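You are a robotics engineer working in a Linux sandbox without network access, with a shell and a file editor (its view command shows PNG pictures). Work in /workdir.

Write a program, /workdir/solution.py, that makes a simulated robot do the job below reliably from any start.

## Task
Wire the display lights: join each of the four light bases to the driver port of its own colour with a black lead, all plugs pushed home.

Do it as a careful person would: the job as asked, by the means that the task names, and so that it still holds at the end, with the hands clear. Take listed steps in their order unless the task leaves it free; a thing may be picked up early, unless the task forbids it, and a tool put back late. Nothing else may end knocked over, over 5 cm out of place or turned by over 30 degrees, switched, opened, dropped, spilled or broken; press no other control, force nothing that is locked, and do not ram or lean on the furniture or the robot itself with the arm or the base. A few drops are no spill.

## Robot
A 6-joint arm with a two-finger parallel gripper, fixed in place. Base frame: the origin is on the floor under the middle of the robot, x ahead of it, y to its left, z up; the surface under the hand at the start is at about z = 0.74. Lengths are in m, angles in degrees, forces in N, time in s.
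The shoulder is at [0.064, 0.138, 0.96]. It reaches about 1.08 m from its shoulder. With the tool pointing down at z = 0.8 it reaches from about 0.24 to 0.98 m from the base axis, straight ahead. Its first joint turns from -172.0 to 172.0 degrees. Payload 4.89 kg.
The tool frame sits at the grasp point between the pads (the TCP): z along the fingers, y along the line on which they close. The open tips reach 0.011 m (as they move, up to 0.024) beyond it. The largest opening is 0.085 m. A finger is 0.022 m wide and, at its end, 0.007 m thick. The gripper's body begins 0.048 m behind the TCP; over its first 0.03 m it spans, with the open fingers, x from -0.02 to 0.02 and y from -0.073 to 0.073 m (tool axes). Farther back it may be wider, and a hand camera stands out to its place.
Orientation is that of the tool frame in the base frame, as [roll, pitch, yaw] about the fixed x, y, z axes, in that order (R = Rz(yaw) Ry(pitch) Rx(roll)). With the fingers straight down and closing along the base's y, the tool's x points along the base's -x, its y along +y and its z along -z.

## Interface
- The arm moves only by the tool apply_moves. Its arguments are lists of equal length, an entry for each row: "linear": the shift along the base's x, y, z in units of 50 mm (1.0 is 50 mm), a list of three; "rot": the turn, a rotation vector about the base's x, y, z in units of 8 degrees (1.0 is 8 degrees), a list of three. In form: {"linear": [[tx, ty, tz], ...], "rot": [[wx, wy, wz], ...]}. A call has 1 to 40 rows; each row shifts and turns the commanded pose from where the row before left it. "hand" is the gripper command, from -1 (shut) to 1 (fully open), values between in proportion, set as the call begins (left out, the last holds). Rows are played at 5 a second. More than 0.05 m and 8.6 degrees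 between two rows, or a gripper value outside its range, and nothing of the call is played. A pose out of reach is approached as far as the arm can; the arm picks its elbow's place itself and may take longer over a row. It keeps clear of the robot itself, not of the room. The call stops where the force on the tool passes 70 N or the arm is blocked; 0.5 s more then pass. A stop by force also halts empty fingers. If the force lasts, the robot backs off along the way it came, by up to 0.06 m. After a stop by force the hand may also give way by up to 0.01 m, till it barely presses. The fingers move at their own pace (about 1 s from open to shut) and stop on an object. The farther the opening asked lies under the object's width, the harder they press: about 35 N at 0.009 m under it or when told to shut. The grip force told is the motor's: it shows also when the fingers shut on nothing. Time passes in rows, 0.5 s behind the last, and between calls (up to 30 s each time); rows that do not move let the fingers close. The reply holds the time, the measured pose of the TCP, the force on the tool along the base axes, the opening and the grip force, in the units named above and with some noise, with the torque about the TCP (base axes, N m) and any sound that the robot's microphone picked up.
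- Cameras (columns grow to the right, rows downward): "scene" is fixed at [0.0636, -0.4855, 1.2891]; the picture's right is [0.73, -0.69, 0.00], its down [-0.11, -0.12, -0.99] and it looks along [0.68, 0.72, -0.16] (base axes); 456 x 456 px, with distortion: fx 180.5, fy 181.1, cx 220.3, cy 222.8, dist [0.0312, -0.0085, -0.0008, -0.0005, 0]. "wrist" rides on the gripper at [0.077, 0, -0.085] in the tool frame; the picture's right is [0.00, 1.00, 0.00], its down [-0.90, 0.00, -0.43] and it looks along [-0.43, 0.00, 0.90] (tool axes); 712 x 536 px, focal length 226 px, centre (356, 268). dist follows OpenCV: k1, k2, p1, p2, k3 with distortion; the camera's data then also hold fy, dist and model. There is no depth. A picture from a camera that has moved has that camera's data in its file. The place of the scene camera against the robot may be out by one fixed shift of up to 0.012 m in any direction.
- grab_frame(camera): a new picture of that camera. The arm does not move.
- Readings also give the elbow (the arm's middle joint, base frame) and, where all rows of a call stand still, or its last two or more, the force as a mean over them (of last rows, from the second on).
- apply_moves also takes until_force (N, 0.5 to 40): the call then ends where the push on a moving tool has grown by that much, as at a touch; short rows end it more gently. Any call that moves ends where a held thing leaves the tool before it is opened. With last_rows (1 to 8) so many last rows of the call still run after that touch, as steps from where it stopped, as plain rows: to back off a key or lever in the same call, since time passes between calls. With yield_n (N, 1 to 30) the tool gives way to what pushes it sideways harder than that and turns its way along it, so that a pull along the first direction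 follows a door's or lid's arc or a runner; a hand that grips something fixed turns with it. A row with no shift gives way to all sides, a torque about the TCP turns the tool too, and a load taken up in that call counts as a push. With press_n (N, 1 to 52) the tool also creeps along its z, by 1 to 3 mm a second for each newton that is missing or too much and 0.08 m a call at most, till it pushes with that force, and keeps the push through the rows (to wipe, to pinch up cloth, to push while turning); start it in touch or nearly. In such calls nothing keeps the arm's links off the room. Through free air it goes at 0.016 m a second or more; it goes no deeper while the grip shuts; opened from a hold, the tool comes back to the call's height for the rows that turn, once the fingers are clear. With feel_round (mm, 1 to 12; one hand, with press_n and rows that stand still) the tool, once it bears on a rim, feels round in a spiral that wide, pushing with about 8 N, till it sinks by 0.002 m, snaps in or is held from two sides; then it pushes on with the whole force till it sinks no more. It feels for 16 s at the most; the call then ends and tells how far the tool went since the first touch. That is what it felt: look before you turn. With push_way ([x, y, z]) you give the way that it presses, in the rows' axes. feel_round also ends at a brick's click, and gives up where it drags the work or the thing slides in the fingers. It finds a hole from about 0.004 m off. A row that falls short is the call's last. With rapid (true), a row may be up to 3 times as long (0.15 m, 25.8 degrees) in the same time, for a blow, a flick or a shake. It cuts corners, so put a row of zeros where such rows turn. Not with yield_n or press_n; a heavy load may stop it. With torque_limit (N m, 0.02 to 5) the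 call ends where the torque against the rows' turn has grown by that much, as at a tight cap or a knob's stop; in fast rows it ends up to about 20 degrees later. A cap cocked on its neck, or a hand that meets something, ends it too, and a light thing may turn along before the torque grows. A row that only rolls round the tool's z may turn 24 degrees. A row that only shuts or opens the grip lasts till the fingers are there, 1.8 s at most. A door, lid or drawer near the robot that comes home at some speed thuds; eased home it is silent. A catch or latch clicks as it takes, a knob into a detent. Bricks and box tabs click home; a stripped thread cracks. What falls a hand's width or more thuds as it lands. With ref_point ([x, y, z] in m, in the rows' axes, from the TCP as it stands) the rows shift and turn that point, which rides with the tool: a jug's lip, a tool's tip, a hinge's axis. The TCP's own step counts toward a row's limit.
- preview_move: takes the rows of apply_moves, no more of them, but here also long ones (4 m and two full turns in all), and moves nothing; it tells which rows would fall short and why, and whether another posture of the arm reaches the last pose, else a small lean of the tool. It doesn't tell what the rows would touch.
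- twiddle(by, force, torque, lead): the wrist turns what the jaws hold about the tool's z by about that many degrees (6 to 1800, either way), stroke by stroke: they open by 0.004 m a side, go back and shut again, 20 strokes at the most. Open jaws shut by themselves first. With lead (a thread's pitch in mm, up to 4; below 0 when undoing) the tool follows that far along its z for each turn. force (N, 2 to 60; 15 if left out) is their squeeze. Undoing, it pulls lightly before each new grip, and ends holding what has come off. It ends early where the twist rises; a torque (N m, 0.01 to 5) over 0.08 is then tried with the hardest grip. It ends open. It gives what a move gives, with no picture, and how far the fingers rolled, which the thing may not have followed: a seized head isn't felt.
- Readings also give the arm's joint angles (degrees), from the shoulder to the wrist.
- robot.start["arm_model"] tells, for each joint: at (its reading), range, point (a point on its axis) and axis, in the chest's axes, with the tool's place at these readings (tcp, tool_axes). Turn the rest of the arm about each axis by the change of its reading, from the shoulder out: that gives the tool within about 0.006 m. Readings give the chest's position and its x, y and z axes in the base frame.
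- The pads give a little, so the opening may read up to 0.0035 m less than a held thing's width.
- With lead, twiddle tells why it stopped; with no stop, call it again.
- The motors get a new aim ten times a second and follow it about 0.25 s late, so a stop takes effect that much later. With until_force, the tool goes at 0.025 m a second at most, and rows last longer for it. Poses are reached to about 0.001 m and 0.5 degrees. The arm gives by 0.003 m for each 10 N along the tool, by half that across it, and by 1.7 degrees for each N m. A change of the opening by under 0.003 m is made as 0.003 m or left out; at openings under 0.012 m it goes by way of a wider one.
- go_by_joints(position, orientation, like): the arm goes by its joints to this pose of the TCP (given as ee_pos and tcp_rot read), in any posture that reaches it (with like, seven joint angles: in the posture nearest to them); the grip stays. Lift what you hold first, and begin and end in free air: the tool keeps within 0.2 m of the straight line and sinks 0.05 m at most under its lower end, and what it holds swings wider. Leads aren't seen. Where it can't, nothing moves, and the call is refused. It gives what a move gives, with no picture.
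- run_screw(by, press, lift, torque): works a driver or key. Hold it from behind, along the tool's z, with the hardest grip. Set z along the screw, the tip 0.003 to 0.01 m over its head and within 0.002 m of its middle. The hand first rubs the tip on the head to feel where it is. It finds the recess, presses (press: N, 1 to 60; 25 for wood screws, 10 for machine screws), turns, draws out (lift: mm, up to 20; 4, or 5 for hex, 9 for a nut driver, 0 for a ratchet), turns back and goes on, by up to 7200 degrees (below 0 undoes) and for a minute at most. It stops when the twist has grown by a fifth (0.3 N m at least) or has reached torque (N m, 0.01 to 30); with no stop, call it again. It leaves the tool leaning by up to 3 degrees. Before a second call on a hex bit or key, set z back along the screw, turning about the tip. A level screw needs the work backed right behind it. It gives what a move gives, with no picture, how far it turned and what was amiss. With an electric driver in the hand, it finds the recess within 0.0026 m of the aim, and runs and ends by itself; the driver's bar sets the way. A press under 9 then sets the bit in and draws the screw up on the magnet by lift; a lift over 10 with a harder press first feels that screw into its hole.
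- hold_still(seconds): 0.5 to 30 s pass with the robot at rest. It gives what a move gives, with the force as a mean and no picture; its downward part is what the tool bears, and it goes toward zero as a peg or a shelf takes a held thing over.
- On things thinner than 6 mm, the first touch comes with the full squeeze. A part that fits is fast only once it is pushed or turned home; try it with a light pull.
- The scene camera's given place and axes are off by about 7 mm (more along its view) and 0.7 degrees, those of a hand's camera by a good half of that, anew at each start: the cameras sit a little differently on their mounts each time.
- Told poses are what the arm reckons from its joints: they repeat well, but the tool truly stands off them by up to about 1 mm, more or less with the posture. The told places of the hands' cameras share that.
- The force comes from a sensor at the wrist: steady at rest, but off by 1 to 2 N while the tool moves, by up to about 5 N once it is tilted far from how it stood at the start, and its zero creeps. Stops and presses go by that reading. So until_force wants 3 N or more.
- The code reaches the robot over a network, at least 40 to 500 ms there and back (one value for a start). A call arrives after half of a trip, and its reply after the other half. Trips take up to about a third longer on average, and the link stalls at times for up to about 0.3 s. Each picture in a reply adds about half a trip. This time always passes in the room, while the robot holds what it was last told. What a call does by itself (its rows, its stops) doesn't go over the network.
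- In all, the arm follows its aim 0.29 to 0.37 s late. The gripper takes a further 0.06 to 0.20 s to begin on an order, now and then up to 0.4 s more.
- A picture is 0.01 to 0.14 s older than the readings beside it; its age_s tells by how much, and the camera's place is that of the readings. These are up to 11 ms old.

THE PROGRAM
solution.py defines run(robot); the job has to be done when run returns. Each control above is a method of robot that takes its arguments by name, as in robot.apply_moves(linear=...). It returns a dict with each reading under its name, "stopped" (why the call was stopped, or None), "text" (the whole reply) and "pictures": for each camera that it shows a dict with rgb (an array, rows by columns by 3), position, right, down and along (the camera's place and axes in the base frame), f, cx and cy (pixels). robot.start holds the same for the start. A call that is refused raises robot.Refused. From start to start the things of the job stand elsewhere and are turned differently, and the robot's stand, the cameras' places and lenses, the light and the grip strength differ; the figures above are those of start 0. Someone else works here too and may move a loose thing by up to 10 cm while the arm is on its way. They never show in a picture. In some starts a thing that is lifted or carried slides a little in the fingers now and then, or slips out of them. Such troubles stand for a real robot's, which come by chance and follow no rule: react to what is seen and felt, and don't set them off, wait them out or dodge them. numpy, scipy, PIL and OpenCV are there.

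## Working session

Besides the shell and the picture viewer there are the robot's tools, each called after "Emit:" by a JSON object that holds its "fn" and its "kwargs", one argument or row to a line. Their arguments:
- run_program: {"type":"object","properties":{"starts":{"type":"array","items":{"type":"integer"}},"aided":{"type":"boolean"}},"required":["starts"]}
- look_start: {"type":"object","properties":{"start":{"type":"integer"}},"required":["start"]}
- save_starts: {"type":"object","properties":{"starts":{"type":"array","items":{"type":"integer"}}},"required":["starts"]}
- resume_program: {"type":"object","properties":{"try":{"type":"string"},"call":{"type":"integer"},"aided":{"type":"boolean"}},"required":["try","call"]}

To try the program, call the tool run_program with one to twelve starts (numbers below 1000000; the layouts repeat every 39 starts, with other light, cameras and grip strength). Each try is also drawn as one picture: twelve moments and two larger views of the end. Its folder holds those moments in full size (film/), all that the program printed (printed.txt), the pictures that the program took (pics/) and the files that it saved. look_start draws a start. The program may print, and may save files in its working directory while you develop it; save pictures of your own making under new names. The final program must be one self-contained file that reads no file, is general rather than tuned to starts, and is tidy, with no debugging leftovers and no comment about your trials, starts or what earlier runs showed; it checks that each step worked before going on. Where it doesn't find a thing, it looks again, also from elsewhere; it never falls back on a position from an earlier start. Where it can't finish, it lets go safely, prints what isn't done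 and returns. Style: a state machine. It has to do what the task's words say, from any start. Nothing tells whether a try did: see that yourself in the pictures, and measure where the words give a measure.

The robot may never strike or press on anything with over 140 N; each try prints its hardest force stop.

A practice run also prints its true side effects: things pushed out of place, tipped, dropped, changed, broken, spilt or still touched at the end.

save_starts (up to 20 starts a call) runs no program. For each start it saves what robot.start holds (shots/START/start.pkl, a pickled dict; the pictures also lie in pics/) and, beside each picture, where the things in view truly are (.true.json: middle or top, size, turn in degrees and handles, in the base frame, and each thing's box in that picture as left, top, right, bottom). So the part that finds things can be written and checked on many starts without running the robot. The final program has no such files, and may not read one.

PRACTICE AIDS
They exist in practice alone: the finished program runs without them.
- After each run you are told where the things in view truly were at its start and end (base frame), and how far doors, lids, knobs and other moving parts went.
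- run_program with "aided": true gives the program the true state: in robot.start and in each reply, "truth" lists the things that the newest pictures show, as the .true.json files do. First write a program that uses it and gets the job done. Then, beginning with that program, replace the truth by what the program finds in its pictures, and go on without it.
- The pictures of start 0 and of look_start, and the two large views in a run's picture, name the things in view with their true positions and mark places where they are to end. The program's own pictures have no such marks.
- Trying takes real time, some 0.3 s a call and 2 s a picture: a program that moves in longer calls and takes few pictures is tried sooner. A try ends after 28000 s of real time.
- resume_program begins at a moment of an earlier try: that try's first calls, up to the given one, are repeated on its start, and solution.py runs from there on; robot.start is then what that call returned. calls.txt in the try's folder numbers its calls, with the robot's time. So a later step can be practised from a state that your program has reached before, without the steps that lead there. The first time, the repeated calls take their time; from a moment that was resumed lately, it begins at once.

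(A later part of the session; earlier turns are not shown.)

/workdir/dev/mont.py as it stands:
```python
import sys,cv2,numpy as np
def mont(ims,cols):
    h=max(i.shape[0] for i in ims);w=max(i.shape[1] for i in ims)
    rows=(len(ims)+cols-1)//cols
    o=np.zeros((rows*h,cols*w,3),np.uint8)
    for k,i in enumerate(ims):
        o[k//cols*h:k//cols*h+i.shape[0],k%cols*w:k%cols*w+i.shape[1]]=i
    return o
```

View /workdir/dev/m20.png

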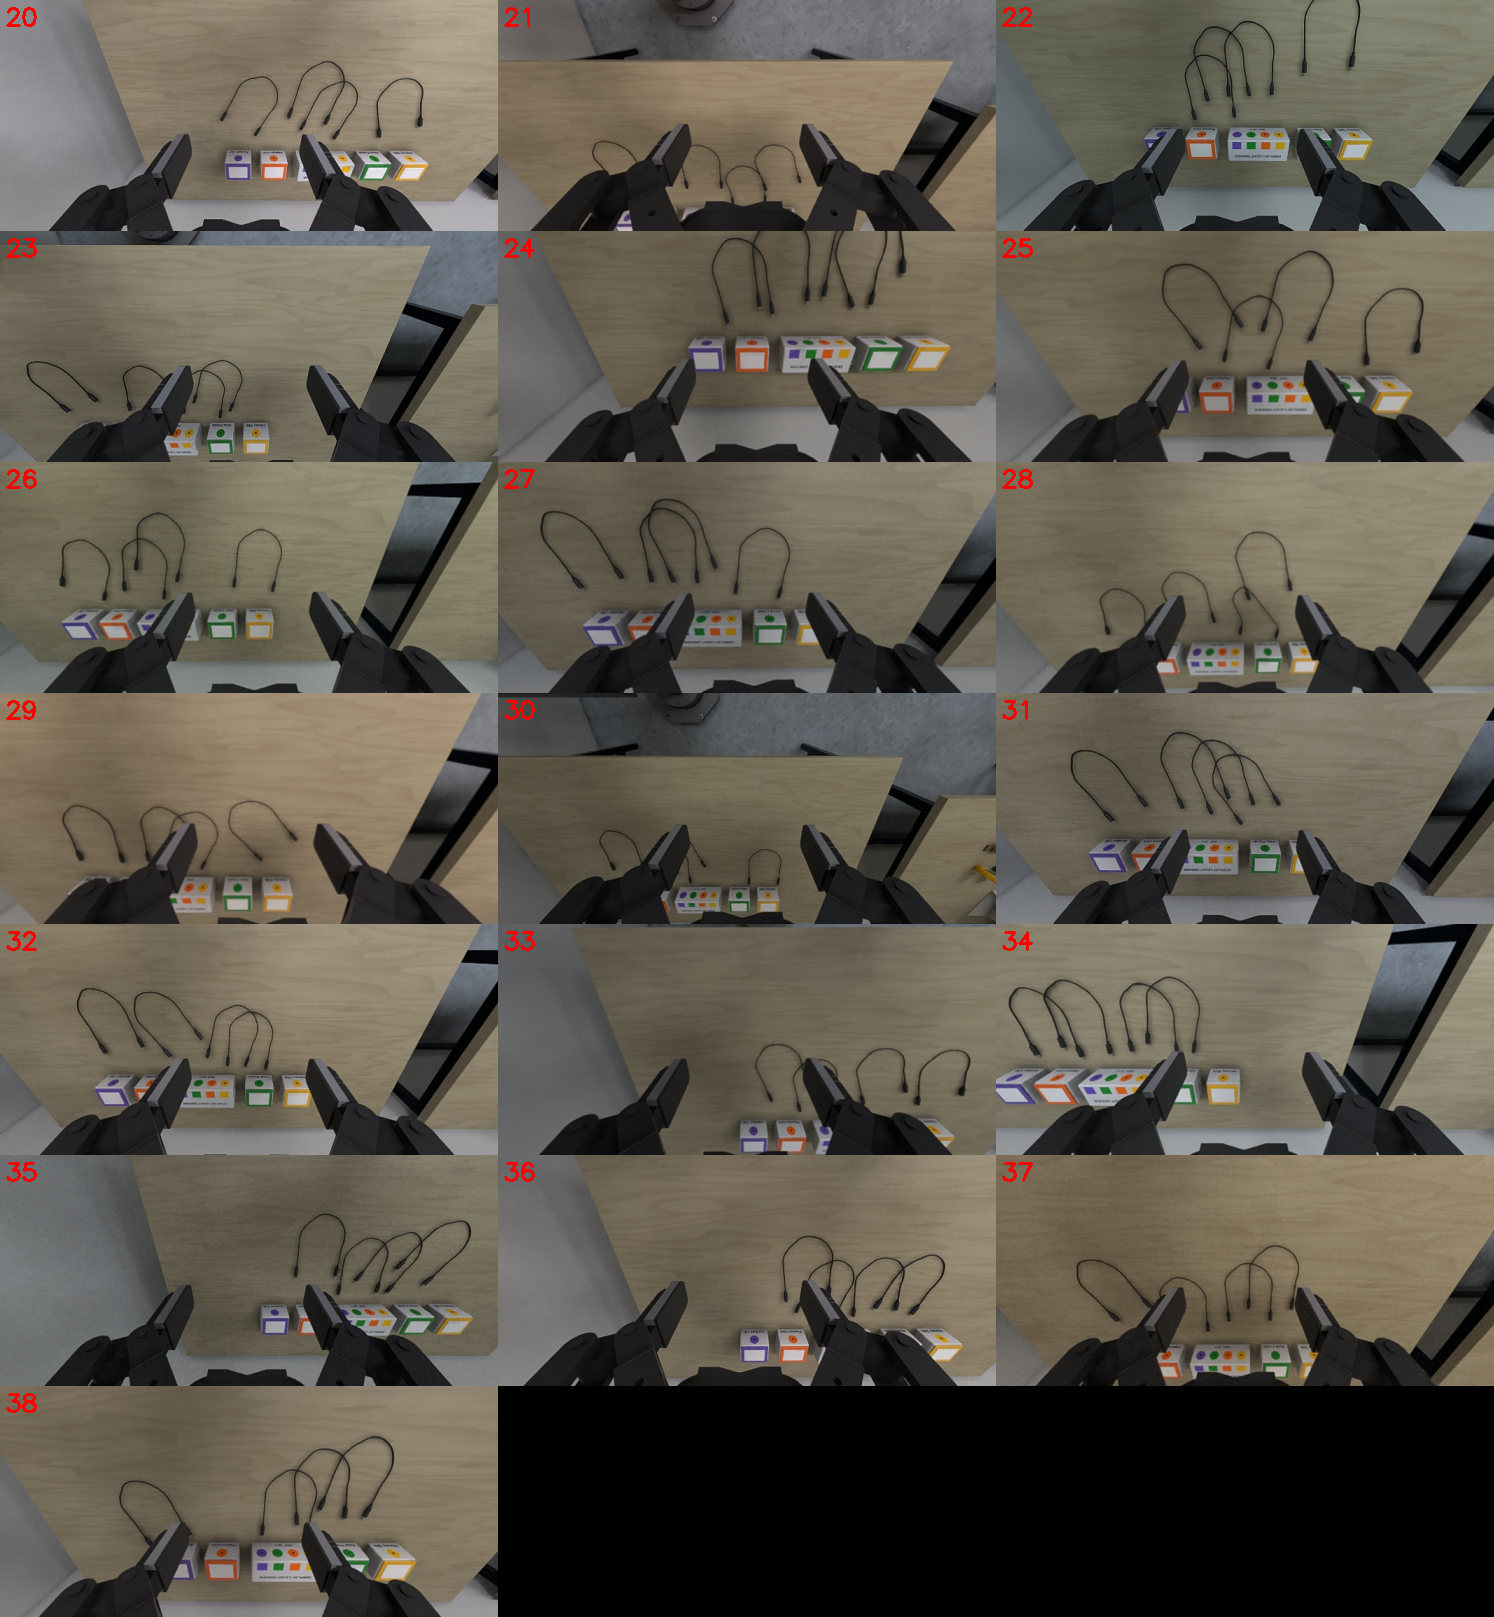

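```bash
cd /workdir; cat > dev/base.py <<'E'
import numpy as np, cv2, pickle
from scipy.spatial.transform import Rotation as Rot
R_DOWN=np.diag([-1.,1.,-1.])
def tool_rot(yaw=0,pitch=0):
    # pitch>0: fingers lean forward (+x)
    return (Rot.from_euler('z',yaw,degrees=True)*Rot.from_euler('y',-pitch,degrees=True)).as_matrix()@R_DOWN
class Arm:
    def __init__(s,robot):
        s.r=robot; s.last=robot.start; s.n=0
        s.p=np.array(s.last['ee_pos']); s.R=Rot.from_euler('xyz',s.last['tcp_rot'],degrees=True).as_matrix()
    def go(s,p=None,R=None,step=0.04,rstep=7.,still=0,**kw):
        p=s.p if p is None else np.array(p,float); R=s.R if R is None else R
        d=p-s.p; w=Rot.from_matrix(R@s.R.T).as_rotvec(degrees=True)
        n=max(1,int(np.ceil(max(np.linalg.norm(d)/step,np.linalg.norm(w)/rstep))))
        lin=[list(d/n/0.05)]*n+[[0,0,0]]*still; rot=[list(w/n/8)]*n+[[0,0,0]]*still
        s.last=s.r.apply_moves(linear=lin,rot=rot,**kw)
        s.p,s.R=p,R
        print('GO',np.round(p,4),kw,'->',s.last['text'].replace('\n',' | '))
        return s.last
    def snap(s,name):
        o=s.r.grab_frame(camera='wrist')
        pickle.dump(o,open(name+'.pkl','wb'))
        return o
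E
cat dev/base.py > solution.py; cat >> solution.py <<'E'
def run(robot):
    a=Arm(robot)
    o=a.go([0.70,0.15,0.95],tool_rot(),still=2)
    print(o.keys(), o['pictures'].keys())
    o=a.snap('a');print(o.keys(),o['text'])
    a.go([0.79,0.115,0.80],still=2); a.snap('b')
    a.go([0.79,0.115,0.765],still=2); a.snap('c')
    a.go([0.81,0.115,0.80],tool_rot(0,30),still=2); a.snap('d')
    a.go([0.81,0.0,0.79],tool_rot(0,40),still=2); a.snap('e')
    a.go([0.81,0.16,0.79],tool_rot(0,40),still=2); a.snap('f')
    a.go([0.81,0.16,0.79],tool_rot(0,0),still=2,hand=-0.5); a.snap('g')
    a.go([0.81,0.16,0.79],tool_rot(0,0),still=6,hand=-1); a.snap('h')
    a.go([0.80,0.16,1.0],tool_rot(0,-20),still=2); a.snap('i')
    a.go([0.80,0.16,1.0],tool_rot(0,-20),still=6,hand=1); a.snap('j')
E
```

```text
(no output)
```

Emit:
{"fn": "run_program", "kwargs": {
  "starts": [0],
  "aided": true
}}

```text
start 0: the program ran to its end; ended at 26 s after 20 calls; force stops 0; side effects: none; picture: runs/004_start0/film.png
truly, at the start (base frame, m): black lead middle [0.613, 0.347, 0.742]; lead plug middle [0.684, 0.451, 0.746], turned -64.0 degrees; lead plug middle [0.738, 0.339, 0.746], turned -64.0 degrees; black lead middle [0.67, 0.285, 0.746]; lead plug middle [0.799, 0.284, 0.746], turned -123.0 degrees; lead plug middle [0.731, 0.181, 0.746], turned -123.0 degrees; black lead middle [0.674, 0.162, 0.742]; lead plug middle [0.774, 0.238, 0.746], turned -82.0 degrees; lead plug middle [0.79, 0.115, 0.746], turned -82.0 degrees; black lead middle [0.683, -0.047, 0.742]; lead plug middle [0.791, 0.017, 0.746], turned -89.0 degrees; lead plug middle [0.793, -0.107, 0.746], turned -89.0 degrees
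truly, at the end (base frame, m): black lead middle [0.613, 0.347, 0.742]; lead plug middle [0.684, 0.451, 0.746], turned -64.0 degrees; lead plug middle [0.738, 0.339, 0.746], turned -64.0 degrees; black lead middle [0.67, 0.285, 0.746]; lead plug middle [0.799, 0.284, 0.746], turned -123.0 degrees; lead plug middle [0.731, 0.181, 0.746], turned -123.0 degrees; black lead middle [0.674, 0.162, 0.742]; lead plug middle [0.774, 0.238, 0.746], turned -82.0 degrees; lead plug middle [0.79, 0.115, 0.746], turned -82.0 degrees; black lead middle [0.683, -0.047, 0.742]; lead plug middle [0.791, 0.017, 0.746], turned -89.0 degrees; lead plug middle [0.793, -0.107, 0.746], turned -89.0 degrees
tcp_rot: [-179.9, 39.8, -179.9] | wrist_force: [-0.6, -0.2, 0.8] | mean force: [-0.13, 0.5, 0.56] | ft_torque: [0.06, -0.03, 0.03] | gripper_width: 0.0852 | grip_force: 0.0 | joint angles: [2.5, 48.1, 0.0, 99.9, 187.8, 91.6, 1.9] | elbow: [0.3762, 0.0211, 1.2441] | joints allow a turn about the tool's z of: [170.0, -170.0] | chest position: [-0.0001, -0.0001, 0.96] | chest axes: [[1.0, 0.0001, 0.0], [-0.0001, 1.0, 0.0], [0.0, 0.0, 1.0]]
GO [0.81 0.16 0.79] {'hand': -0.5} -> clock: 16.4 | ee_pos: [0.8099, 0.1598, 0.7898] | tcp_rot: [-179.8, -0.1, -179.9] | wrist_force: [0.4, 0.1, -0.3] | mean force: [-0.07, 0.03, -0.39] | ft_torque: [-0.02, 0.05, 0.0] | gripper_width: 0.0211 | grip_force: 0.1 | joint angles: [2.0, 49.2, 0.0, 72.5, 121.6, 90.2, 1.9] | elbow: [0.381, 0.0178, 1.238] | joints allow a turn about the tool's z of: [170.0, -170.0] | chest position: [-0.0001, -0.0001, 0.96] | chest axes: [[1.0, 0.0, 0.0], [0.0, 1.0, 0.0], [0.0, 0.0, 1.0]]
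GO [0.81 0.16 0.79] {'hand': -1} -> clock: 19.4 | ee_pos: [0.8099, 0.1598, 0.7898] | tcp_rot: [-179.8, 0.0, -179.9] | wrist_force: [-0.2, 0.5, -0.2] | mean force: [0.31, 0.22, -0.33] | ft_torque: [-0.07, -0.04, 0.01] | gripper_width: 0.0 | grip_force: 27.4 | joint angles: [2.0, 49.2, 0.0, 72.5, 121.6, 90.2, 1.9] | elbow: [0.381, 0.0178, 1.238] | joints allow a turn about the tool's z of: [170.0, -170.0] | chest position: [-0.0001, -0.0001, 0.96] | chest axes: [[1.0, 0.0, 0.0], [0.0, 1.0, 0.0], [0.0, 0.0, 1.0]]
GO [0.8  0.16 1.  ] {} -> clock: 22.2 | ee_pos: [0.7995, 0.1602, 1.0002] | tcp_rot: [-179.8, -19.9, -179.9] | wrist_force: [0.2, -0.3, 0.0] | mean force: [-0.45, -0.46, 0.81] | ft_torque: [0.05, 0.03, -0.02] | gripper_width: 0.0 | grip_force: 27.5 | joint angles: [1.9, 54.2, 0.0, 28.1, 62.3, 89.5, 1.7] | elbow: [0.4039, 0.0182, 1.209] | joints allow a turn about the tool's z of: [170.0, -170.0] | chest position: [-0.0001, -0.0001, 0.96] | chest axes: [[1.0, 0.0, 0.0], [0.0, 1.0, 0.0], [0.0, 0.0, 1.0]]
GO [0.8  0.16 1.  ] {'hand': 1} -> clock: 25.9 | ee_pos: [0.7995, 0.1602, 1.0001] | tcp_rot: [-179.8, -20.0, -179.9] | wrist_force: [0.3, -0.4, -0.2] | mean force: [0.2, -0.46, 0.12] | ft_torque: [0.05, 0.04, -0.01] | gripper_width: 0.0852 | grip_force: 0.0 | joint angles: [1.9, 54.2, 0.0, 28.0, 62.3, 89.5, 1.7] | elbow: [0.4039, 0.0182, 1.209] | joints allow a turn about the tool's z of: [170.0, -170.0] | chest position: [-0.0001, -0.0001, 0.96] | chest axes: [[1.0, 0.0, 0.0], [0.0, 1.0, 0.0], [0.0, 0.0, 1.0]]
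```

```bash
cd /workdir; ls -R runs/004_start0 | head -70; head -c 3000 runs/004_start0/printed.txt; cat runs/004_start0/calls.txt | cut -c1-200
```

```text
runs/004_start0:
a.pkl
b.pkl
c.pkl
calls.txt
d.pkl
e.pkl
f.pkl
film
film.png
g.pkl
h.pkl
i.pkl
j.pkl
pics
printed.txt
solution.py

runs/004_start0/film:
00_0s.png
01_0s.png
02_7s.png
03_7s.png
04_14s.png
05_14s.png
06_19s.png
07_19s.png
08_26s.png
09_26s.png
10_26s.png
11_26s.png

runs/004_start0/pics:
000_scene.json
000_scene.png
000_wrist.json
000_wrist.png
002_wrist.json
002_wrist.png
004_wrist.json
004_wrist.png
007_wrist.json
007_wrist.png
009_wrist.json
009_wrist.png
011_wrist.json
011_wrist.png
014_wrist.json
014_wrist.png
016_wrist.json
016_wrist.png
019_wrist.json
019_wrist.png
021_wrist.json
021_wrist.png
024_wrist.json
024_wrist.png
GO [0.7  0.15 0.95] {} -> clock: 2.2 | ee_pos: [0.6996, 0.1499, 0.9499] | tcp_rot: [-179.9, -0.2, -180.0] | wrist_force: [0.1, 0.3, -0.4] | mean force: [0.48, 0.4, -0.14] | ft_torque: [-0.05, 0.0, 0.0] | gripper_width: 0.0852 | grip_force: 0.1 | joint angles: [1.5, 25.5, 0.0, 87.3, 112.5, 90.1, 1.5] | elbow: [0.242, 0.0121, 1.344] | joints allow a turn about the tool's z of: [170.0, -170.0] | chest position: [-0.0001, -0.0001, 0.96] | chest axes: [[1.0, 0.0, 0.0], [0.0, 1.0, 0.0], [0.0, 0.0, 1.0]]
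dict_keys(['stopped', 'text', 'clock', 'ee_pos', 'tcp_rot', 'wrist_force', 'mean force', 'ft_torque', 'gripper_width', 'grip_force', 'joint angles', 'elbow', "joints allow a turn about the tool's z of", 'chest position', 'chest axes', 'truth', 'pictures']) dict_keys([])
dict_keys(['stopped', 'text', 'taken', 'truth', 'pictures']) taken
GO [0.79  0.115 0.8  ] {} -> clock: 4.7 | ee_pos: [0.7898, 0.1148, 0.7993] | tcp_rot: [-179.9, 0.0, -180.0] | wrist_force: [-0.3, 0.3, 0.3] | mean force: [0.37, -0.15, -0.06] | ft_torque: [-0.04, -0.05, 0.01] | gripper_width: 0.0852 | grip_force: 0.1 | joint angles: [-1.5, 45.1, 0.0, 78.7, 123.8, 90.1, -1.5] | elbow: [0.3611, -0.001, 1.26] | joints allow a turn about the tool's z of: [170.0, -170.0] | chest position: [-0.0001, -0.0001, 0.96] | chest axes: [[1.0, 0.0, 0.0], [0.0, 1.0, 0.0], [0.0, 0.0, 1.0]]
GO [0.79  0.115 0.765] {} -> clock: 6.5 | ee_pos: [0.7894, 0.1152, 0.7649] | tcp_rot: [-179.9, 0.0, -180.0] | wrist_force: [0.4, 0.3, 0.3] | mean force: [0.47, -0.18, -0.05] | ft_torque: [-0.04, 0.03, 0.0] | gripper_width: 0.0852 | grip_force: 0.0 | joint angles: [-1.5, 47.8, 0.0, 79.6, 127.5, 90.1, -1.5] | elbow: [0.375, -0.0011, 1.2449] | joints allow a turn about the tool's z of: [170.0, -170.0] | chest position: [-0.0001, -0.0001, 0.96] | chest axes: [[1.0, 0.0, 0.0], [0.0, 1.0, 0.0], [0.0, 0.0, 1.0]]
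GO [0.81  0.115 0.8  ] {} -> clock: 9.1 | ee_pos: [0.8099, 0.1146, 0.8] | tcp_rot: [-180.0, 30.1, 180.0] | wrist_force: [0.2, 0.2, -0.5] | mean force: [-0.09, 0.13, 0.58] | ft_torque: [0.01, 0.01, -0.02] | gripper_width: 0.0852 | grip_force: 0.1 | joint angles: [-1.8, 43.9, 0.0, 97.8, 171.8, 89.1, -1.5] | elbow: [0.3549, -0.0019, 1.2658] | joints allow a turn about the tool's z of: [170.0, -170.0] | chest position: [-0.0001, -0.0001, 0.96] | chest axes: [[1.0, 0.0, 0.0], [0.0, 1.0, 0.0], [0.0, 0.0, 1.0]]
GO [0.81 0.   0.79] {} -> clock: 11.3 | ee_pos: [0.8092, -0.0, 0.7901] | tcp_rot: [-180.0, 39.8, -180.0] | wrist_force: [0.1, 1.1, 0.3] | mean force: [0.06, 0.4, 0.65] | ft_torque: [-0.08, 0.05, -0.09] | gripper_width: 0.0852 | grip_force: 0.0 | joint angles: [-13.0, 46.3, 0.0, 104.0, 189.4, 81.7, -10.1] | elbow: [0.3609, -0.0631, 1.2532] | joints allow a turn about the tool's z of: [180.0, -160.0] | chest position: [-0.0001, -0.0001, 0.96] | chest axes: [[1.0, -0.0001, 0.0], [0.0001, 1.0, 0.0], [0.0, 0.0, 1.0]]
GO [0.81 0.16 0.79] {} -> clock: 13.7 | ee_pos: [0.8093, 0.1607, 0.7898] | tcp_rot: [-179.9, 39.8, -179.9] |1 2.2 s apply_moves
2 2.4 s grab_frame
3 4.7 s apply_moves
4 5.0 s grab_frame
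5 6.5 s apply_moves
6 6.7 s grab_frame
7 9.1 s apply_moves
8 9.3 s grab_frame
9 11.3 s apply_moves
10 11.5 s grab_frame
11 13.7 s apply_moves
12 13.9 s grab_frame
13 16.4 s apply_moves
14 16.6 s grab_frame
15 19.4 s apply_moves
16 19.6 s grab_frame
17 22.2 s apply_moves
18 22.4 s grab_frame
19 25.9 s apply_moves
20 26.1 s grab_frame
```

```bash
cd /workdir; python3 -c "
import sys,pickle;sys.path.insert(0,'dev')
from mont import *
L=lambda n: pickle.load(open(f'runs/004_start0/{n}.pkl','rb'))['pictures']['wrist']['rgb'][...,::-1].copy()
cv2.imwrite('dev/v.png',mont([L(n) for n in 'acefhi'],2))
"
```

```text
(no output)
```

View /workdir/dev/v.png

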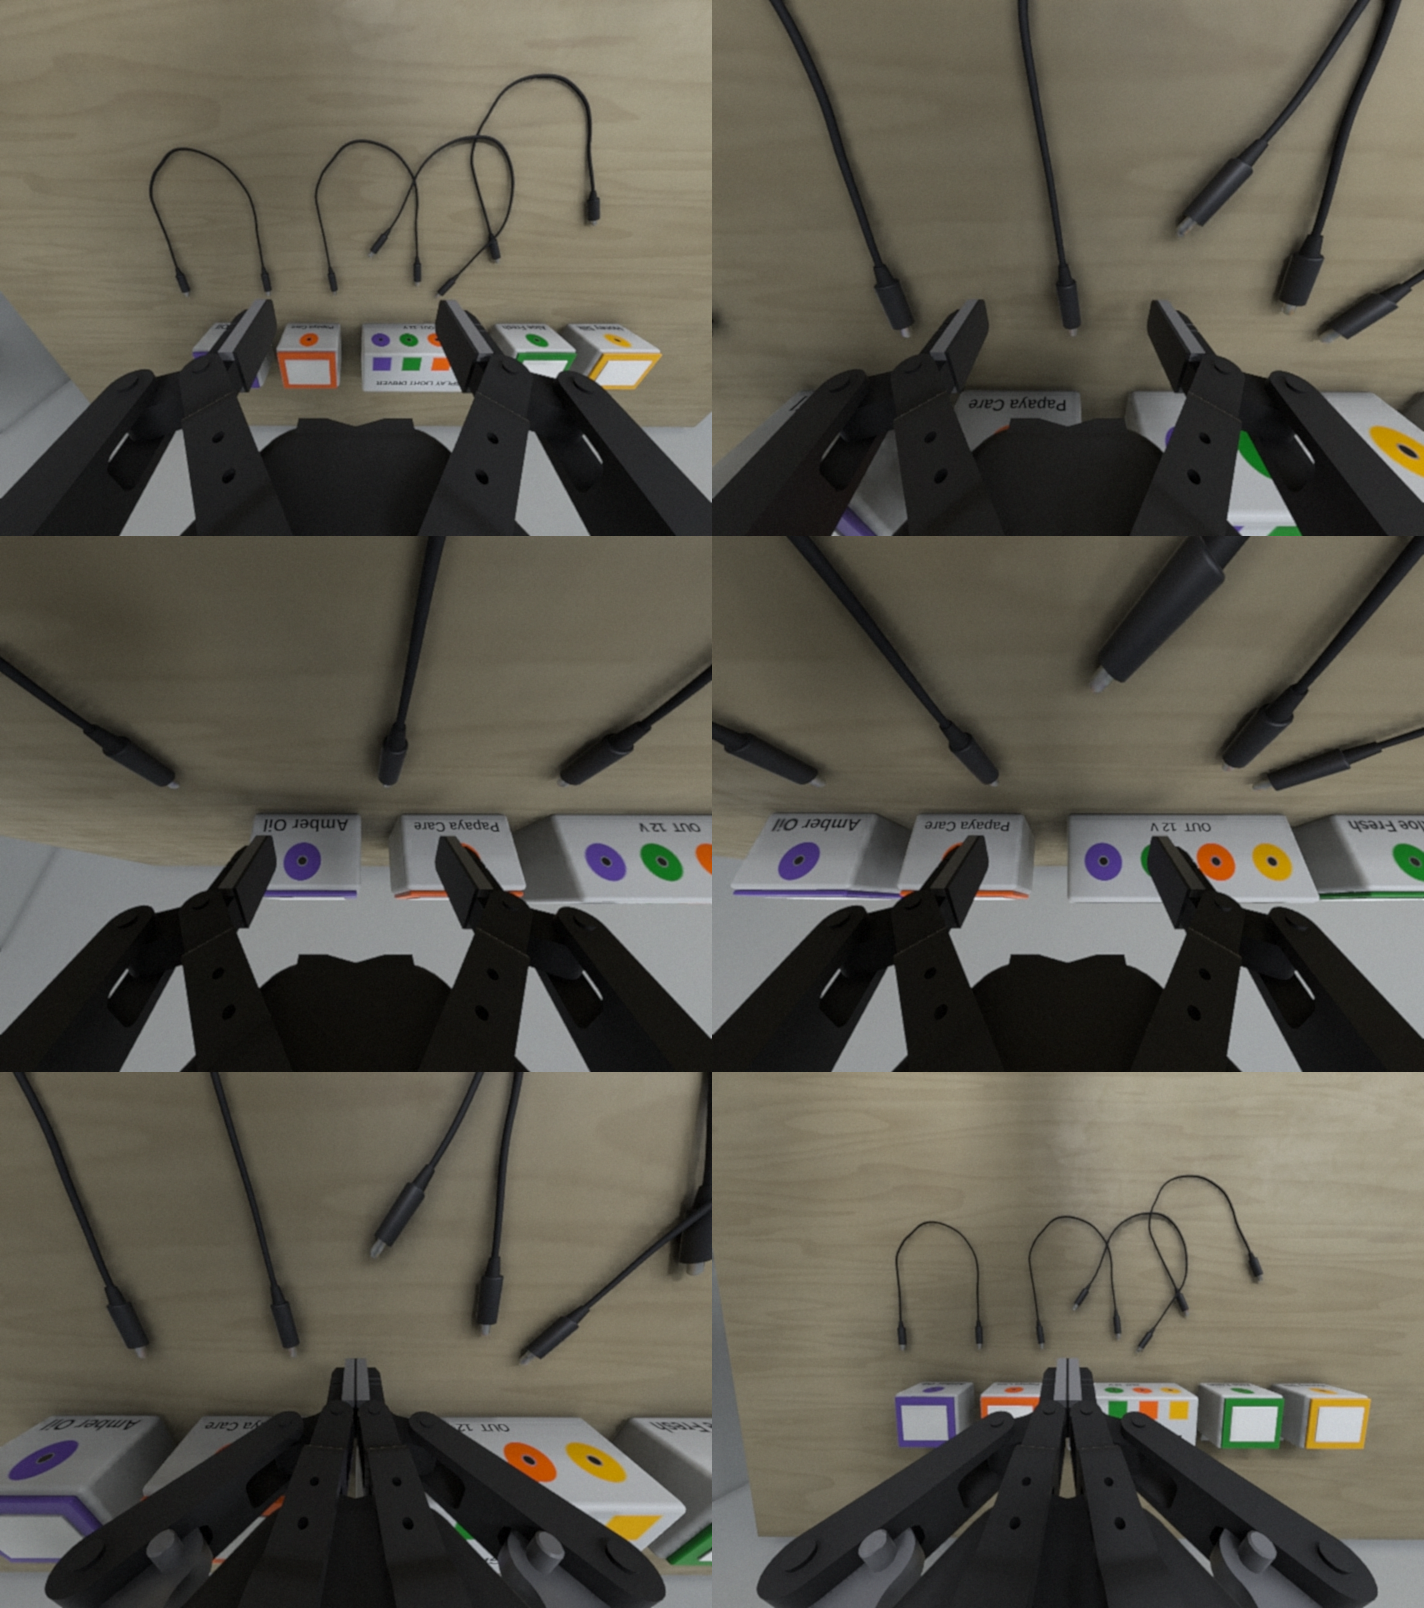

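```bash
cd /workdir; cat > dev/cam.py <<'E'
import numpy as np,cv2,pickle
def load(p):
    return pickle.load(open(p,'rb'))['pictures']['wrist']
def proj(c,P):
    d=np.asarray(P,float)-c['position']
    z=d@c['along']
    return np.stack([c['cx']+c['f']*(d@c['right'])/z,c['cy']+c['f']*(d@c['down'])/z],-1)
def ray(c,u,v):
    d=c['along']+c['right']*(u-c['cx'])/c['f']+c['down']*(v-c['cy'])/c['f']
    return d/np.linalg.norm(d)
def ortho(c,O,A,B,w,h,res):
    i,j=np.meshgrid(np.arange(w),np.arange(h))
    P=np.array(O)+i[...,None]*res*np.array(A)+j[...,None]*res*np.array(B)
    uv=proj(c,P).astype(np.float32)
    return cv2.remap(c['rgb'],uv[...,0],uv[...,1],cv2.INTER_CUBIC)
def tri(rs):
    A=np.zeros((3,3));b=np.zeros(3)
    for p,d in rs:
        M=np.eye(3)-np.outer(d,d);A+=M;b+=M@p
    X=np.linalg.solve(A,b)
    return X,[np.linalg.norm(np.cross(X-p,d)) for p,d in rs]
E
python3 -c "
import sys,pickle;sys.path.insert(0,'dev')
from mont import *
from cam import *
C={n:load(f'runs/004_start0/{n}.pkl') for n in 'abcdefghij'}
ims=[]
for n in 'bch':
    o=ortho(C[n],[0.75,0.095,0.746],[1,0,0],[0,1,0],700,400,0.0001)
    o=cv2.convertScaleAbs(o,alpha=2.0)
    for k in range(0,700,100): cv2.line(o,(k,0),(k,20),(255,0,0),1)
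    ims.append(o[...,::-1])
o=ortho(C['h'],[0.731-0.035*0.839-0.02*0.545,0.181+0.035*0.545-0.02*0.839,0.746],[0.839,-0.545,0],[0.545,0.839,0],700,400,0.0001);o=cv2.convertScaleAbs(o,alpha=2.0)
for k in range(0,700,100): cv2.line(o,(k,0),(k,20),(255,0,0),1)
ims.append(o[...,::-1])
ims.append(cv2.resize(C['f']['rgb'][290:370,450:590,::-1],None,fx=5,fy=5,interpolation=cv2.INTER_CUBIC))
ims.append(cv2.resize(C['c']['rgb'][410:490,572:712,::-1],None,fx=5,fy=5,interpolation=cv2.INTER_CUBIC))
cv2.imwrite('dev/v.png',mont(ims,2))
import itertools
# discs
def blobs(c):
    hsv=cv2.cvtColor(c['rgb'],cv2.COLOR_RGB2HSV)
    out={}
    for nm,(lo,hi) in dict(p=(115,140),g=(50,80),o=(5,16),y=(18,28)).items():
        m=((hsv[...,0]>=lo)&(hsv[...,0]<=hi)&(hsv[...,1]>(90 if nm in 'p' else 150))&(hsv[...,2]>50)).astype(np.uint8)
        cs,_=cv2.findContours(m,cv2.RETR_EXTERNAL,cv2.CHAIN_APPROX_NONE)
        for k in cs:
            if len(k)>20:
                e=cv2.fitEllipse(k)
                if abs(cv2.contourArea(k)/(np.pi*e[1][0]*e[1][1]/4)-1)<0.03: out.setdefault(nm,[]).append(np.round([*e[0],*e[1]],1).tolist())
    return out
for n in 'adefh': print(n,blobs(C[n]))
"
```

```text
a {'p': [[380.1, 339.5, 11.1, 16.5]], 'g': [[408.5, 339.6, 9.6, 15.8]], 'o': [[308.4, 339.4, 10.9, 17.3]], 'y': [[617.2, 340.3, 6.1, 25.8]]}
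d {'p': [[150.4, 326.3, 26.3, 45.1]], 'g': [[506.7, 326.8, 26.9, 40.7]], 'o': [[562.5, 326.8, 26.2, 45.1], [309.3, 326.5, 32.4, 36.9]], 'y': [[618.0, 327.0, 24.3, 48.4]]}
e {'p': [[605.1, 325.7, 28.1, 44.7], [301.7, 325.1, 34.0, 37.6]], 'g': [[661.3, 325.8, 25.5, 45.5]]}Traceback (most recent call last):
  File "<string>", line 31, in <module>
    for n in 'adefh': print(n,blobs(C[n]))
                              ~~~~~^^^^^^
  File "<string>", line 29, in blobs
    if abs(cv2.contourArea(k)/(np.pi*e[1][0]*e[1][1]/4)-1)<0.03: out.setdefault(nm,[]).append(np.round([*e[0],*e[1]],1).tolist())
           ~~~~~~~~~~~~~~~~~~^^~~~~~~~~~~~~~~~~~~~~~~~~
ZeroDivisionError: float division by zero
```

View /workdir/dev/v.png

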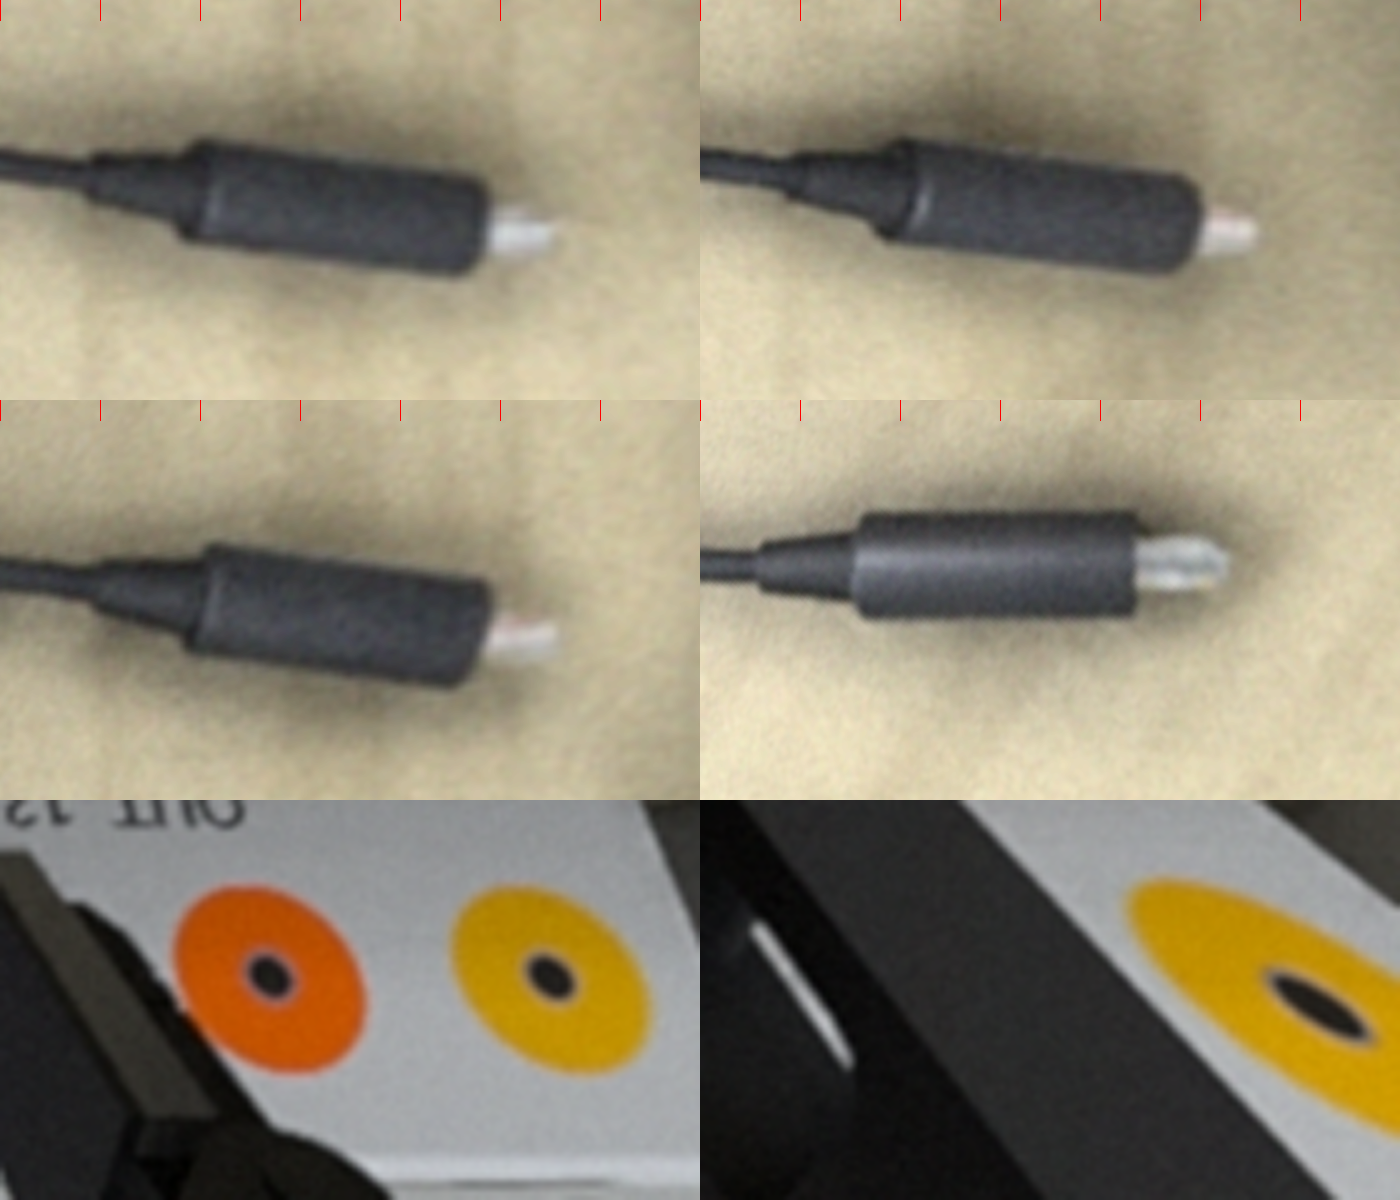

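```bash
cd /workdir; cat > dev/ba0.py <<'E'
import sys;sys.path.insert(0,'dev')
from cam import *
from scipy.optimize import least_squares
from scipy.spatial.transform import Rotation as Rot
from scipy import ndimage as ndi
C={n:load(f'runs/004_start0/{n}.pkl') for n in 'abcdefghij'}
C['s']=pickle.load(open('shots/0/start.pkl','rb'))['pictures']['wrist']
def holes(c):
    im=c['rgb'].astype(np.float32)
    sat=(im.max(2)-im.min(2))/(im.max(2)+15)
    hsv=cv2.cvtColor(c['rgb'],cv2.COLOR_RGB2HSV)
    out=[]
    for nm,(lo,hi,s) in dict(p=(115,140,.28),g=(45,85,.45),o=(3,16,.6),y=(17,30,.6)).items():
        m=((hsv[...,0]>=lo)&(hsv[...,0]<=hi)&(sat>s)).astype(np.uint8)
        cs,_=cv2.findContours(m,cv2.RETR_EXTERNAL,cv2.CHAIN_APPROX_NONE)
        for k in cs:
            if len(k)>20 and cv2.contourArea(k)>30:
                e=cv2.fitEllipse(k)
                if abs(cv2.contourArea(k)/(np.pi*e[1][0]*e[1][1]/4+1e-6)-1)<0.03 and k[:,0,0].min()>0 and k[:,0,0].max()<711: out.append((nm,k[:,0].astype(float),np.array(e[0])))
    return out
obs=[]
for n,c in C.items():
    for nm,k,e in holes(c):
        d=ray(c,*e);t=(0.775-c['position'][2])/d[2]
        obs.append((n,nm,k,e))
# triangulate init
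for x0 in (0.87,0.88,0.89):
  print(x0)
  for n,nm,k,e in obs:
    if nm!='p':continue
    c=C[n];d=ray(c,*e);P=c['position']+d*(x0-c['position'][0])/d[0]
    print(n,nm,np.round(P,4))
E
python3 dev/ba0.py
```

```text
0.87
a p [0.87   0.1877 0.7677]
d p [ 0.87   -0.0438  0.7732]
e p [0.87   0.1911 0.774 ]
e p [ 0.87   -0.0409  0.7735]
f p [0.87   0.1876 0.7737]
f p [ 0.87   -0.044   0.7736]
g p [ 0.87   -0.049   0.7733]
h p [ 0.87   -0.049   0.7733]
s p [0.87   0.1879 0.7665]
0.88
a p [0.88   0.1892 0.757 ]
d p [ 0.88   -0.0532  0.7696]
e p [0.88   0.202  0.7722]
e p [ 0.88   -0.0432  0.7717]
f p [0.88   0.1892 0.7719]
f p [ 0.88   -0.0557  0.7718]
g p [ 0.88   -0.0642  0.766 ]
h p [ 0.88   -0.0642  0.766 ]
s p [0.88   0.1898 0.7562]
0.89
a p [0.89   0.1907 0.7462]
d p [ 0.89   -0.0625  0.766 ]
e p [0.89   0.2129 0.7704]
e p [ 0.89   -0.0456  0.7698]
f p [0.89   0.1907 0.7701]
f p [ 0.89   -0.0674  0.7699]
g p [ 0.89   -0.0793  0.7587]
h p [ 0.89   -0.0794  0.7586]
s p [0.89   0.1917 0.7459]
```

```bash
cd /workdir; mkdir -p src; cat > src/a_head.py <<'E'
"""Wire four light bases to the driver ports of their own colours with four black leads."""
import itertools

import cv2
import numpy as np
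from scipy import ndimage
from scipy.optimize import least_squares
from scipy.spatial.transform import Rotation

UP = np.array([0.0, 0.0, 1.0])
NOMINAL_TABLE = 0.74

# Sizes of the parts (m).
DISC_RADIUS = 0.013
SOCKET_HEIGHT = 0.035


def unit(v):
    v = np.asarray(v, float)
    return v / np.maximum(np.linalg.norm(v, axis=-1, keepdims=True), 1e-12)


def heading(yaw):
    """Level unit vector at this angle (radians) from the base's x."""
    return np.array([np.cos(yaw), np.sin(yaw), 0.0])


def wrap(angle):
    return (angle + np.pi) % (2 * np.pi) - np.pi


def tool_axes(yaw, lean=0.0):
    """Fingers down and closing across the heading, their tips leaning ahead by `lean` (radians)."""
    return Rotation.from_euler("ZY", [yaw, -lean]).as_matrix() @ np.diag([-1.0, 1.0, -1.0])


# ---------------------------------------------------------------------------------------------
# Camera
# ---------------------------------------------------------------------------------------------
class View:
    """A picture of the hand camera; `mount` is the shift and turn that correct its told place."""

    def __init__(self, picture, mount):
        self.rgb = np.asarray(picture["rgb"], np.float32)
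        self.focal = float(picture["f"])
        self.middle = np.array([picture["cx"], picture["cy"]], float) - 0.5
        told = np.column_stack([picture["right"], picture["down"], picture["along"]])
        self.told_axes = Rotation.from_matrix(told).as_matrix()
        self.told_place = np.asarray(picture["position"], float)
        self.set_mount(mount)

    def set_mount(self, mount):
        self.place = self.told_place + self.told_axes @ mount[:3]
        self.axes = self.told_axes @ Rotation.from_rotvec(mount[3:]).as_matrix()

    def project(self, points):
        local = (np.asarray(points) - self.place) @ self.axes
        return self.middle + self.focal * local[..., :2] / np.maximum(local[..., 2:], 1e-3)

    def rays(self, pixels):
        flat = (np.asarray(pixels, float) - self.middle) / self.focal
        return np.concatenate([flat, np.ones_like(flat[..., :1])], -1) @ self.axes.T

    def on_plane(self, pixels, point, normal):
        rays = self.rays(pixels)
        return self.place + rays * (((point - self.place) @ normal) / (rays @ normal))[..., None]

    def at_height(self, pixels, z):
        return self.on_plane(pixels, z * UP, UP)

    def pixel_size(self, point):
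        return float((point - self.place) @ self.axes[:, 2]) / self.focal

    def sample(self, points, image=None):
        """The picture's values at a 2-D array of points in space."""
        pixels = self.project(points).astype(np.float32)
        return cv2.remap(self.rgb if image is None else image, pixels[..., 0], pixels[..., 1],
                         cv2.INTER_LINEAR, borderMode=cv2.BORDER_CONSTANT, borderValue=0)

E
cat > src/b_sockets.py <<'E'

# ---------------------------------------------------------------------------------------------
# Sockets
# ---------------------------------------------------------------------------------------------
def fit_circle(points):
    """Middle, radius and inliers of the circle through most of these 2-D points."""
    keep = np.ones(len(points), bool)
    for _ in range(6):
        terms = np.column_stack([2 * points[keep], np.ones(keep.sum())])
        solution = np.linalg.lstsq(terms, (points[keep] ** 2).sum(1), rcond=None)[0]
        middle = solution[:2]
        radius = np.sqrt(max(solution[2] + middle @ middle, 1e-12))
        error = np.abs(np.linalg.norm(points - middle, axis=1) - radius)
        keep = error <= max(2.5 * np.median(error[keep]), 0.01 * radius)
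    return middle, radius, error


def measure_disc(view, guess, inward):
    """Fit the rim of a socket's coloured disc on the upright face through `guess`.

    Returns the disc's middle on that face, its radius and its colour, or None."""
    across = np.cross(UP, inward)
    angles = np.linspace(0, 2 * np.pi, 48, endpoint=False)
    spokes = np.column_stack([np.cos(angles), np.sin(angles)])
    radii = np.linspace(0.55, 1.4, 52) * DISC_RADIUS
    middle = np.array(guess, float)
    for _ in range(4):
        flat = spokes[:, None] * radii[:, None]
        colours = view.sample(middle + flat[..., :1] * across + flat[..., 1:] * UP)
        colour = np.median(colours[:, :8].reshape(-1, 3), axis=0)
        face = np.median(colours[:, -8:].reshape(-1, 3), axis=0)
        contrast = face - colour
        if np.linalg.norm(contrast) < 0.2 * np.linalg.norm(face) + 8:
            return None
        level = (colours - colour) @ contrast / (contrast @ contrast)
        stray = np.linalg.norm(colours - colour - level[..., None] * contrast, axis=2)
        rim = []
        for spoke, row, off in zip(spokes, level, stray):
            k = int(np.argmax(row > 0.5))
            if k > 0 and row[k:].max() > 0.75 and off[max(k - 6, 0):k + 6].max() < 0.25 * np.linalg.norm(face):
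                rim.append(spoke * np.interp(0.5, row[k - 1:k + 1], radii[k - 1:k + 1]))
        if len(rim) < 16:
            return None
        shift, radius, error = fit_circle(np.array(rim))
        if np.linalg.norm(shift) > DISC_RADIUS:
            return None
        middle = middle + shift[0] * across + shift[1] * UP
    tolerance = max(0.0004, 0.45 * view.pixel_size(middle))
    if (error < tolerance).sum() < 36 or abs(radius / DISC_RADIUS - 1) > 0.2:
        return None
    hole = view.sample(middle[None, None])[0, 0]
    return dict(place=middle, radius=radius, colour=colour / face, hole=hole.max() / colour.max())


def find_discs(view, inward, height):
    """All socket discs in a picture, placed by the height at which they are expected."""
    smooth = cv2.GaussianBlur(view.rgb, (0, 0), 0.8)
    chroma = np.ptp(smooth, axis=2) / (smooth.max(2) + 20)
    discs = []
    for threshold in (0.45, 0.35, 0.25, 0.55, 0.18):
        count, _, stats, middles = cv2.connectedComponentsWithStats((chroma > threshold).astype(np.uint8))
        for k in range(1, count):
            if view.rays(middles[k])[2] > -0.05:
                continue
            guess = view.at_height(middles[k], height)
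            expected = 2 * DISC_RADIUS / view.pixel_size(guess)
            if not 0.6 < stats[k, cv2.CC_STAT_WIDTH] / expected < 2.2 or stats[k, cv2.CC_STAT_AREA] < 20:
                continue
            if any(np.linalg.norm(guess - d["place"]) < 1.5 * DISC_RADIUS for d in discs):
                continue
            disc = measure_disc(view, guess, inward)
            if disc and disc["hole"] < 0.9:
                disc["place"] = view.at_height(view.project(disc["place"]), height)
                discs.append(disc)
    return discs


def pairings(items):
    """Every way to split the items into pairs."""
    if not items:
        yield []
        return
    for k in range(1, len(items)):
        for rest in pairings(items[1:k] + items[k + 1:]):
            yield [(items[0], items[k])] + rest


def colour_gap(a, b):
    return float(np.linalg.norm(unit(a) - unit(b)))


def row_direction(places):
    """Level direction into the faces of a row of sockets."""
    flat = places[:, :2] - places[:, :2].mean(0)
    normal = np.linalg.svd(flat)[2][1]
    return np.append(normal * np.sign(normal @ places[:, :2].mean(0)), 0.0)


def adjust_bundle(views, sightings, places, mount):
    """Solve for the camera's mount and the sockets' places from (view, socket, pixel) sightings."""
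    spread = np.array([0.005] * 3 + [0.01] * 3)
    start = np.array(places)

    def misfit(x):
        for view in views:
            view.set_mount(x[:6])
        points = x[6:].reshape(-1, 3)
        errors = [view.project(points[k]) - pixel for view, k, pixel in sightings]
        return np.concatenate([np.ravel(errors) / 0.3, x[:6] / spread, (points - start).ravel() / 0.02])

    fit = least_squares(misfit, np.concatenate([mount, start.ravel()]), loss="soft_l1", x_scale=0.001)
    errors = misfit(fit.x)[:2 * len(sightings)] * 0.3
    return fit.x[:6], fit.x[6:].reshape(-1, 3), float(np.sqrt(np.mean(errors ** 2)))

E
cat > dev/t1.py <<'E'
import sys;sys.path.insert(0,'dev')
from cam import *
exec(open('src/a_head.py').read()+open('src/b_sockets.py').read())
np.set_printoptions(precision=4,suppress=True,linewidth=200)
C={n:load(f'runs/004_start0/{n}.pkl') for n in 'abcdefghij'}
C['s']=pickle.load(open('shots/0/start.pkl','rb'))['pictures']['wrist']
X=np.array([1.,0,0])
pl=[];S=[];V=[]
for n,c in C.items():
    v=View(c,np.zeros(6));V.append(v)
    for d in find_discs(v,X,0.775):
        k=[i for i,p in enumerate(pl) if np.linalg.norm(p-d['place'])<0.018]
        if not k: pl.append(d['place']);k=[len(pl)-1]
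        S.append((v,k[0],v.project(d['place'])))
        print(n,k,d['place'],round(d['radius'],4),d['colour'],round(d['hole'],2))
m,P,e=adjust_bundle(V,S,pl,np.zeros(6))
print(m,e);print(P)
E
python3 dev/t1.py
```

```text
a [0] [0.8638 0.0803 0.775 ] 0.0134 [1.1737 0.4998 0.0702] 0.44
a [1] [0.8636 0.2295 0.775 ] 0.0134 [0.1294 0.6311 0.1824] 0.51
a [2] [0.8636 0.421  0.775 ] 0.0134 [0.1558 0.6237 0.2019] 0.63
a [3] [0.8636 0.5411 0.775 ] 0.0131 [1.0741 0.8543 0.1837] 0.59
a [4] [0.8636 0.1873 0.775 ] 0.0138 [0.5056 0.3684 0.8206] 0.48
b [0] [0.8662 0.0801 0.775 ] 0.0142 [1.2193 0.4775 0.0058] 0.19
b [5] [0.8661 0.3159 0.775 ] 0.0139 [1.1815 0.8964 0.0068] 0.18
d [0] [0.8642 0.0809 0.775 ] 0.0139 [1.231  0.4953 0.0028] 0.15
d [6] [ 0.8635 -0.0372  0.775 ] 0.0141 [0.5046 0.3563 0.8415] 0.23
d [1] [0.8649 0.2287 0.775 ] 0.0138 [0.1044 0.6922 0.1776] 0.23
d [7] [0.865  0.2709 0.775 ] 0.0139 [1.1957 0.4911 0.0024] 0.16
d [5] [0.8653 0.3129 0.775 ] 0.0139 [1.1393 0.8473 0.0052] 0.17
e [6] [ 0.86  -0.038  0.775] 0.0138 [0.5139 0.3628 0.8666] 0.28
e [4] [0.8627 0.1833 0.775 ] 0.014 [0.5031 0.3639 0.8483] 0.2
e [1] [0.8636 0.2256 0.775 ] 0.0139 [0.1197 0.6738 0.1819] 0.27
f [6] [ 0.8601 -0.0319  0.775 ] 0.0139 [0.5034 0.3592 0.8443] 0.23
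f [4] [0.8616 0.1865 0.775 ] 0.0139 [0.5144 0.3695 0.8714] 0.22
f [7] [0.8629 0.2692 0.775 ] 0.0137 [1.2917 0.5355 0.0027] 0.16
f [5] [0.863  0.3105 0.775 ] 0.0137 [1.1456 0.8526 0.003 ] 0.17
g [6] [ 0.8664 -0.0427  0.775 ] 0.0134 [0.5145 0.3734 0.8601] 0.35
g [5] [0.8663 0.3156 0.775 ] 0.0142 [1.155  0.8611 0.0061] 0.16
h [6] [ 0.8663 -0.0427  0.775 ] 0.0144 [0.5112 0.3689 0.8458] 0.34
h [7] [0.8664 0.273  0.775 ] 0.0142 [1.2798 0.5307 0.0021] 0.15
h [5] [0.8662 0.3156 0.775 ] 0.0141 [1.1418 0.856  0.0044] 0.16
i [0] [0.8633 0.0794 0.775 ] 0.0133 [1.0728 0.5495 0.3303] 0.84
i [7] [0.8631 0.2722 0.775 ] 0.0133 [1.0525 0.5902 0.3763] 0.82
i [5] [0.8631 0.3145 0.775 ] 0.0131 [1.0562 0.8601 0.4309] 0.78
i [3] [0.8629 0.5424 0.775 ] 0.0128 [0.9936 0.8611 0.5526] 0.87
i [1] [0.8631 0.2298 0.775 ] 0.0134 [0.3566 0.6458 0.3631] 0.83
i [6] [ 0.8633 -0.0413  0.775 ] 0.0134 [0.5681 0.496  0.756 ] 0.87
i [2] [0.8631 0.4219 0.775 ] 0.0133 [0.444  0.6754 0.4344] 0.84
j [0] [0.8633 0.0793 0.775 ] 0.0133 [1.0756 0.5527 0.3293] 0.84
j [4] [0.8631 0.1873 0.775 ] 0.0135 [0.5363 0.4487 0.7777] 0.84
j [1] [0.8632 0.2297 0.775 ] 0.0133 [0.3601 0.6449 0.3626] 0.86
j [3] [0.8629 0.5424 0.775 ] 0.0128 [0.9865 0.8677 0.5707] 0.87
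j [6] [ 0.8633 -0.0416  0.775 ] 0.0136 [0.5859 0.5045 0.757 ] 0.87
j [2] [0.8631 0.4221 0.775 ] 0.0133 [0.4411 0.6732 0.4376] 0.84
s [0] [0.8622 0.0801 0.775 ] 0.013 [1.115  0.5076 0.1905] 0.73
s [1] [0.8618 0.229  0.775 ] 0.0131 [0.2107 0.6217 0.2468] 0.78
s [7] [0.8621 0.2713 0.775 ] 0.0131 [1.0705 0.5132 0.2139] 0.71
s [3] [0.862  0.5398 0.775 ] 0.0128 [1.0466 0.8481 0.3011] 0.73
s [6] [ 0.8621 -0.0397  0.775 ] 0.0133 [0.4887 0.3783 0.7788] 0.79
s [4] [0.8619 0.187  0.775 ] 0.0133 [0.5003 0.3902 0.7764] 0.78
[ 0.0005  0.004   0.0006 -0.0073  0.0001 -0.0021] 0.1106440695236683
[[ 0.869   0.0812  0.7787]
 [ 0.8685  0.2299  0.7788]
 [ 0.8679  0.4204  0.7788]
 [ 0.8674  0.5397  0.7789]
 [ 0.8686  0.1879  0.7787]
 [ 0.8682  0.3136  0.7788]
 [ 0.8693 -0.0389  0.7788]
 [ 0.8684  0.2718  0.7789]]
```

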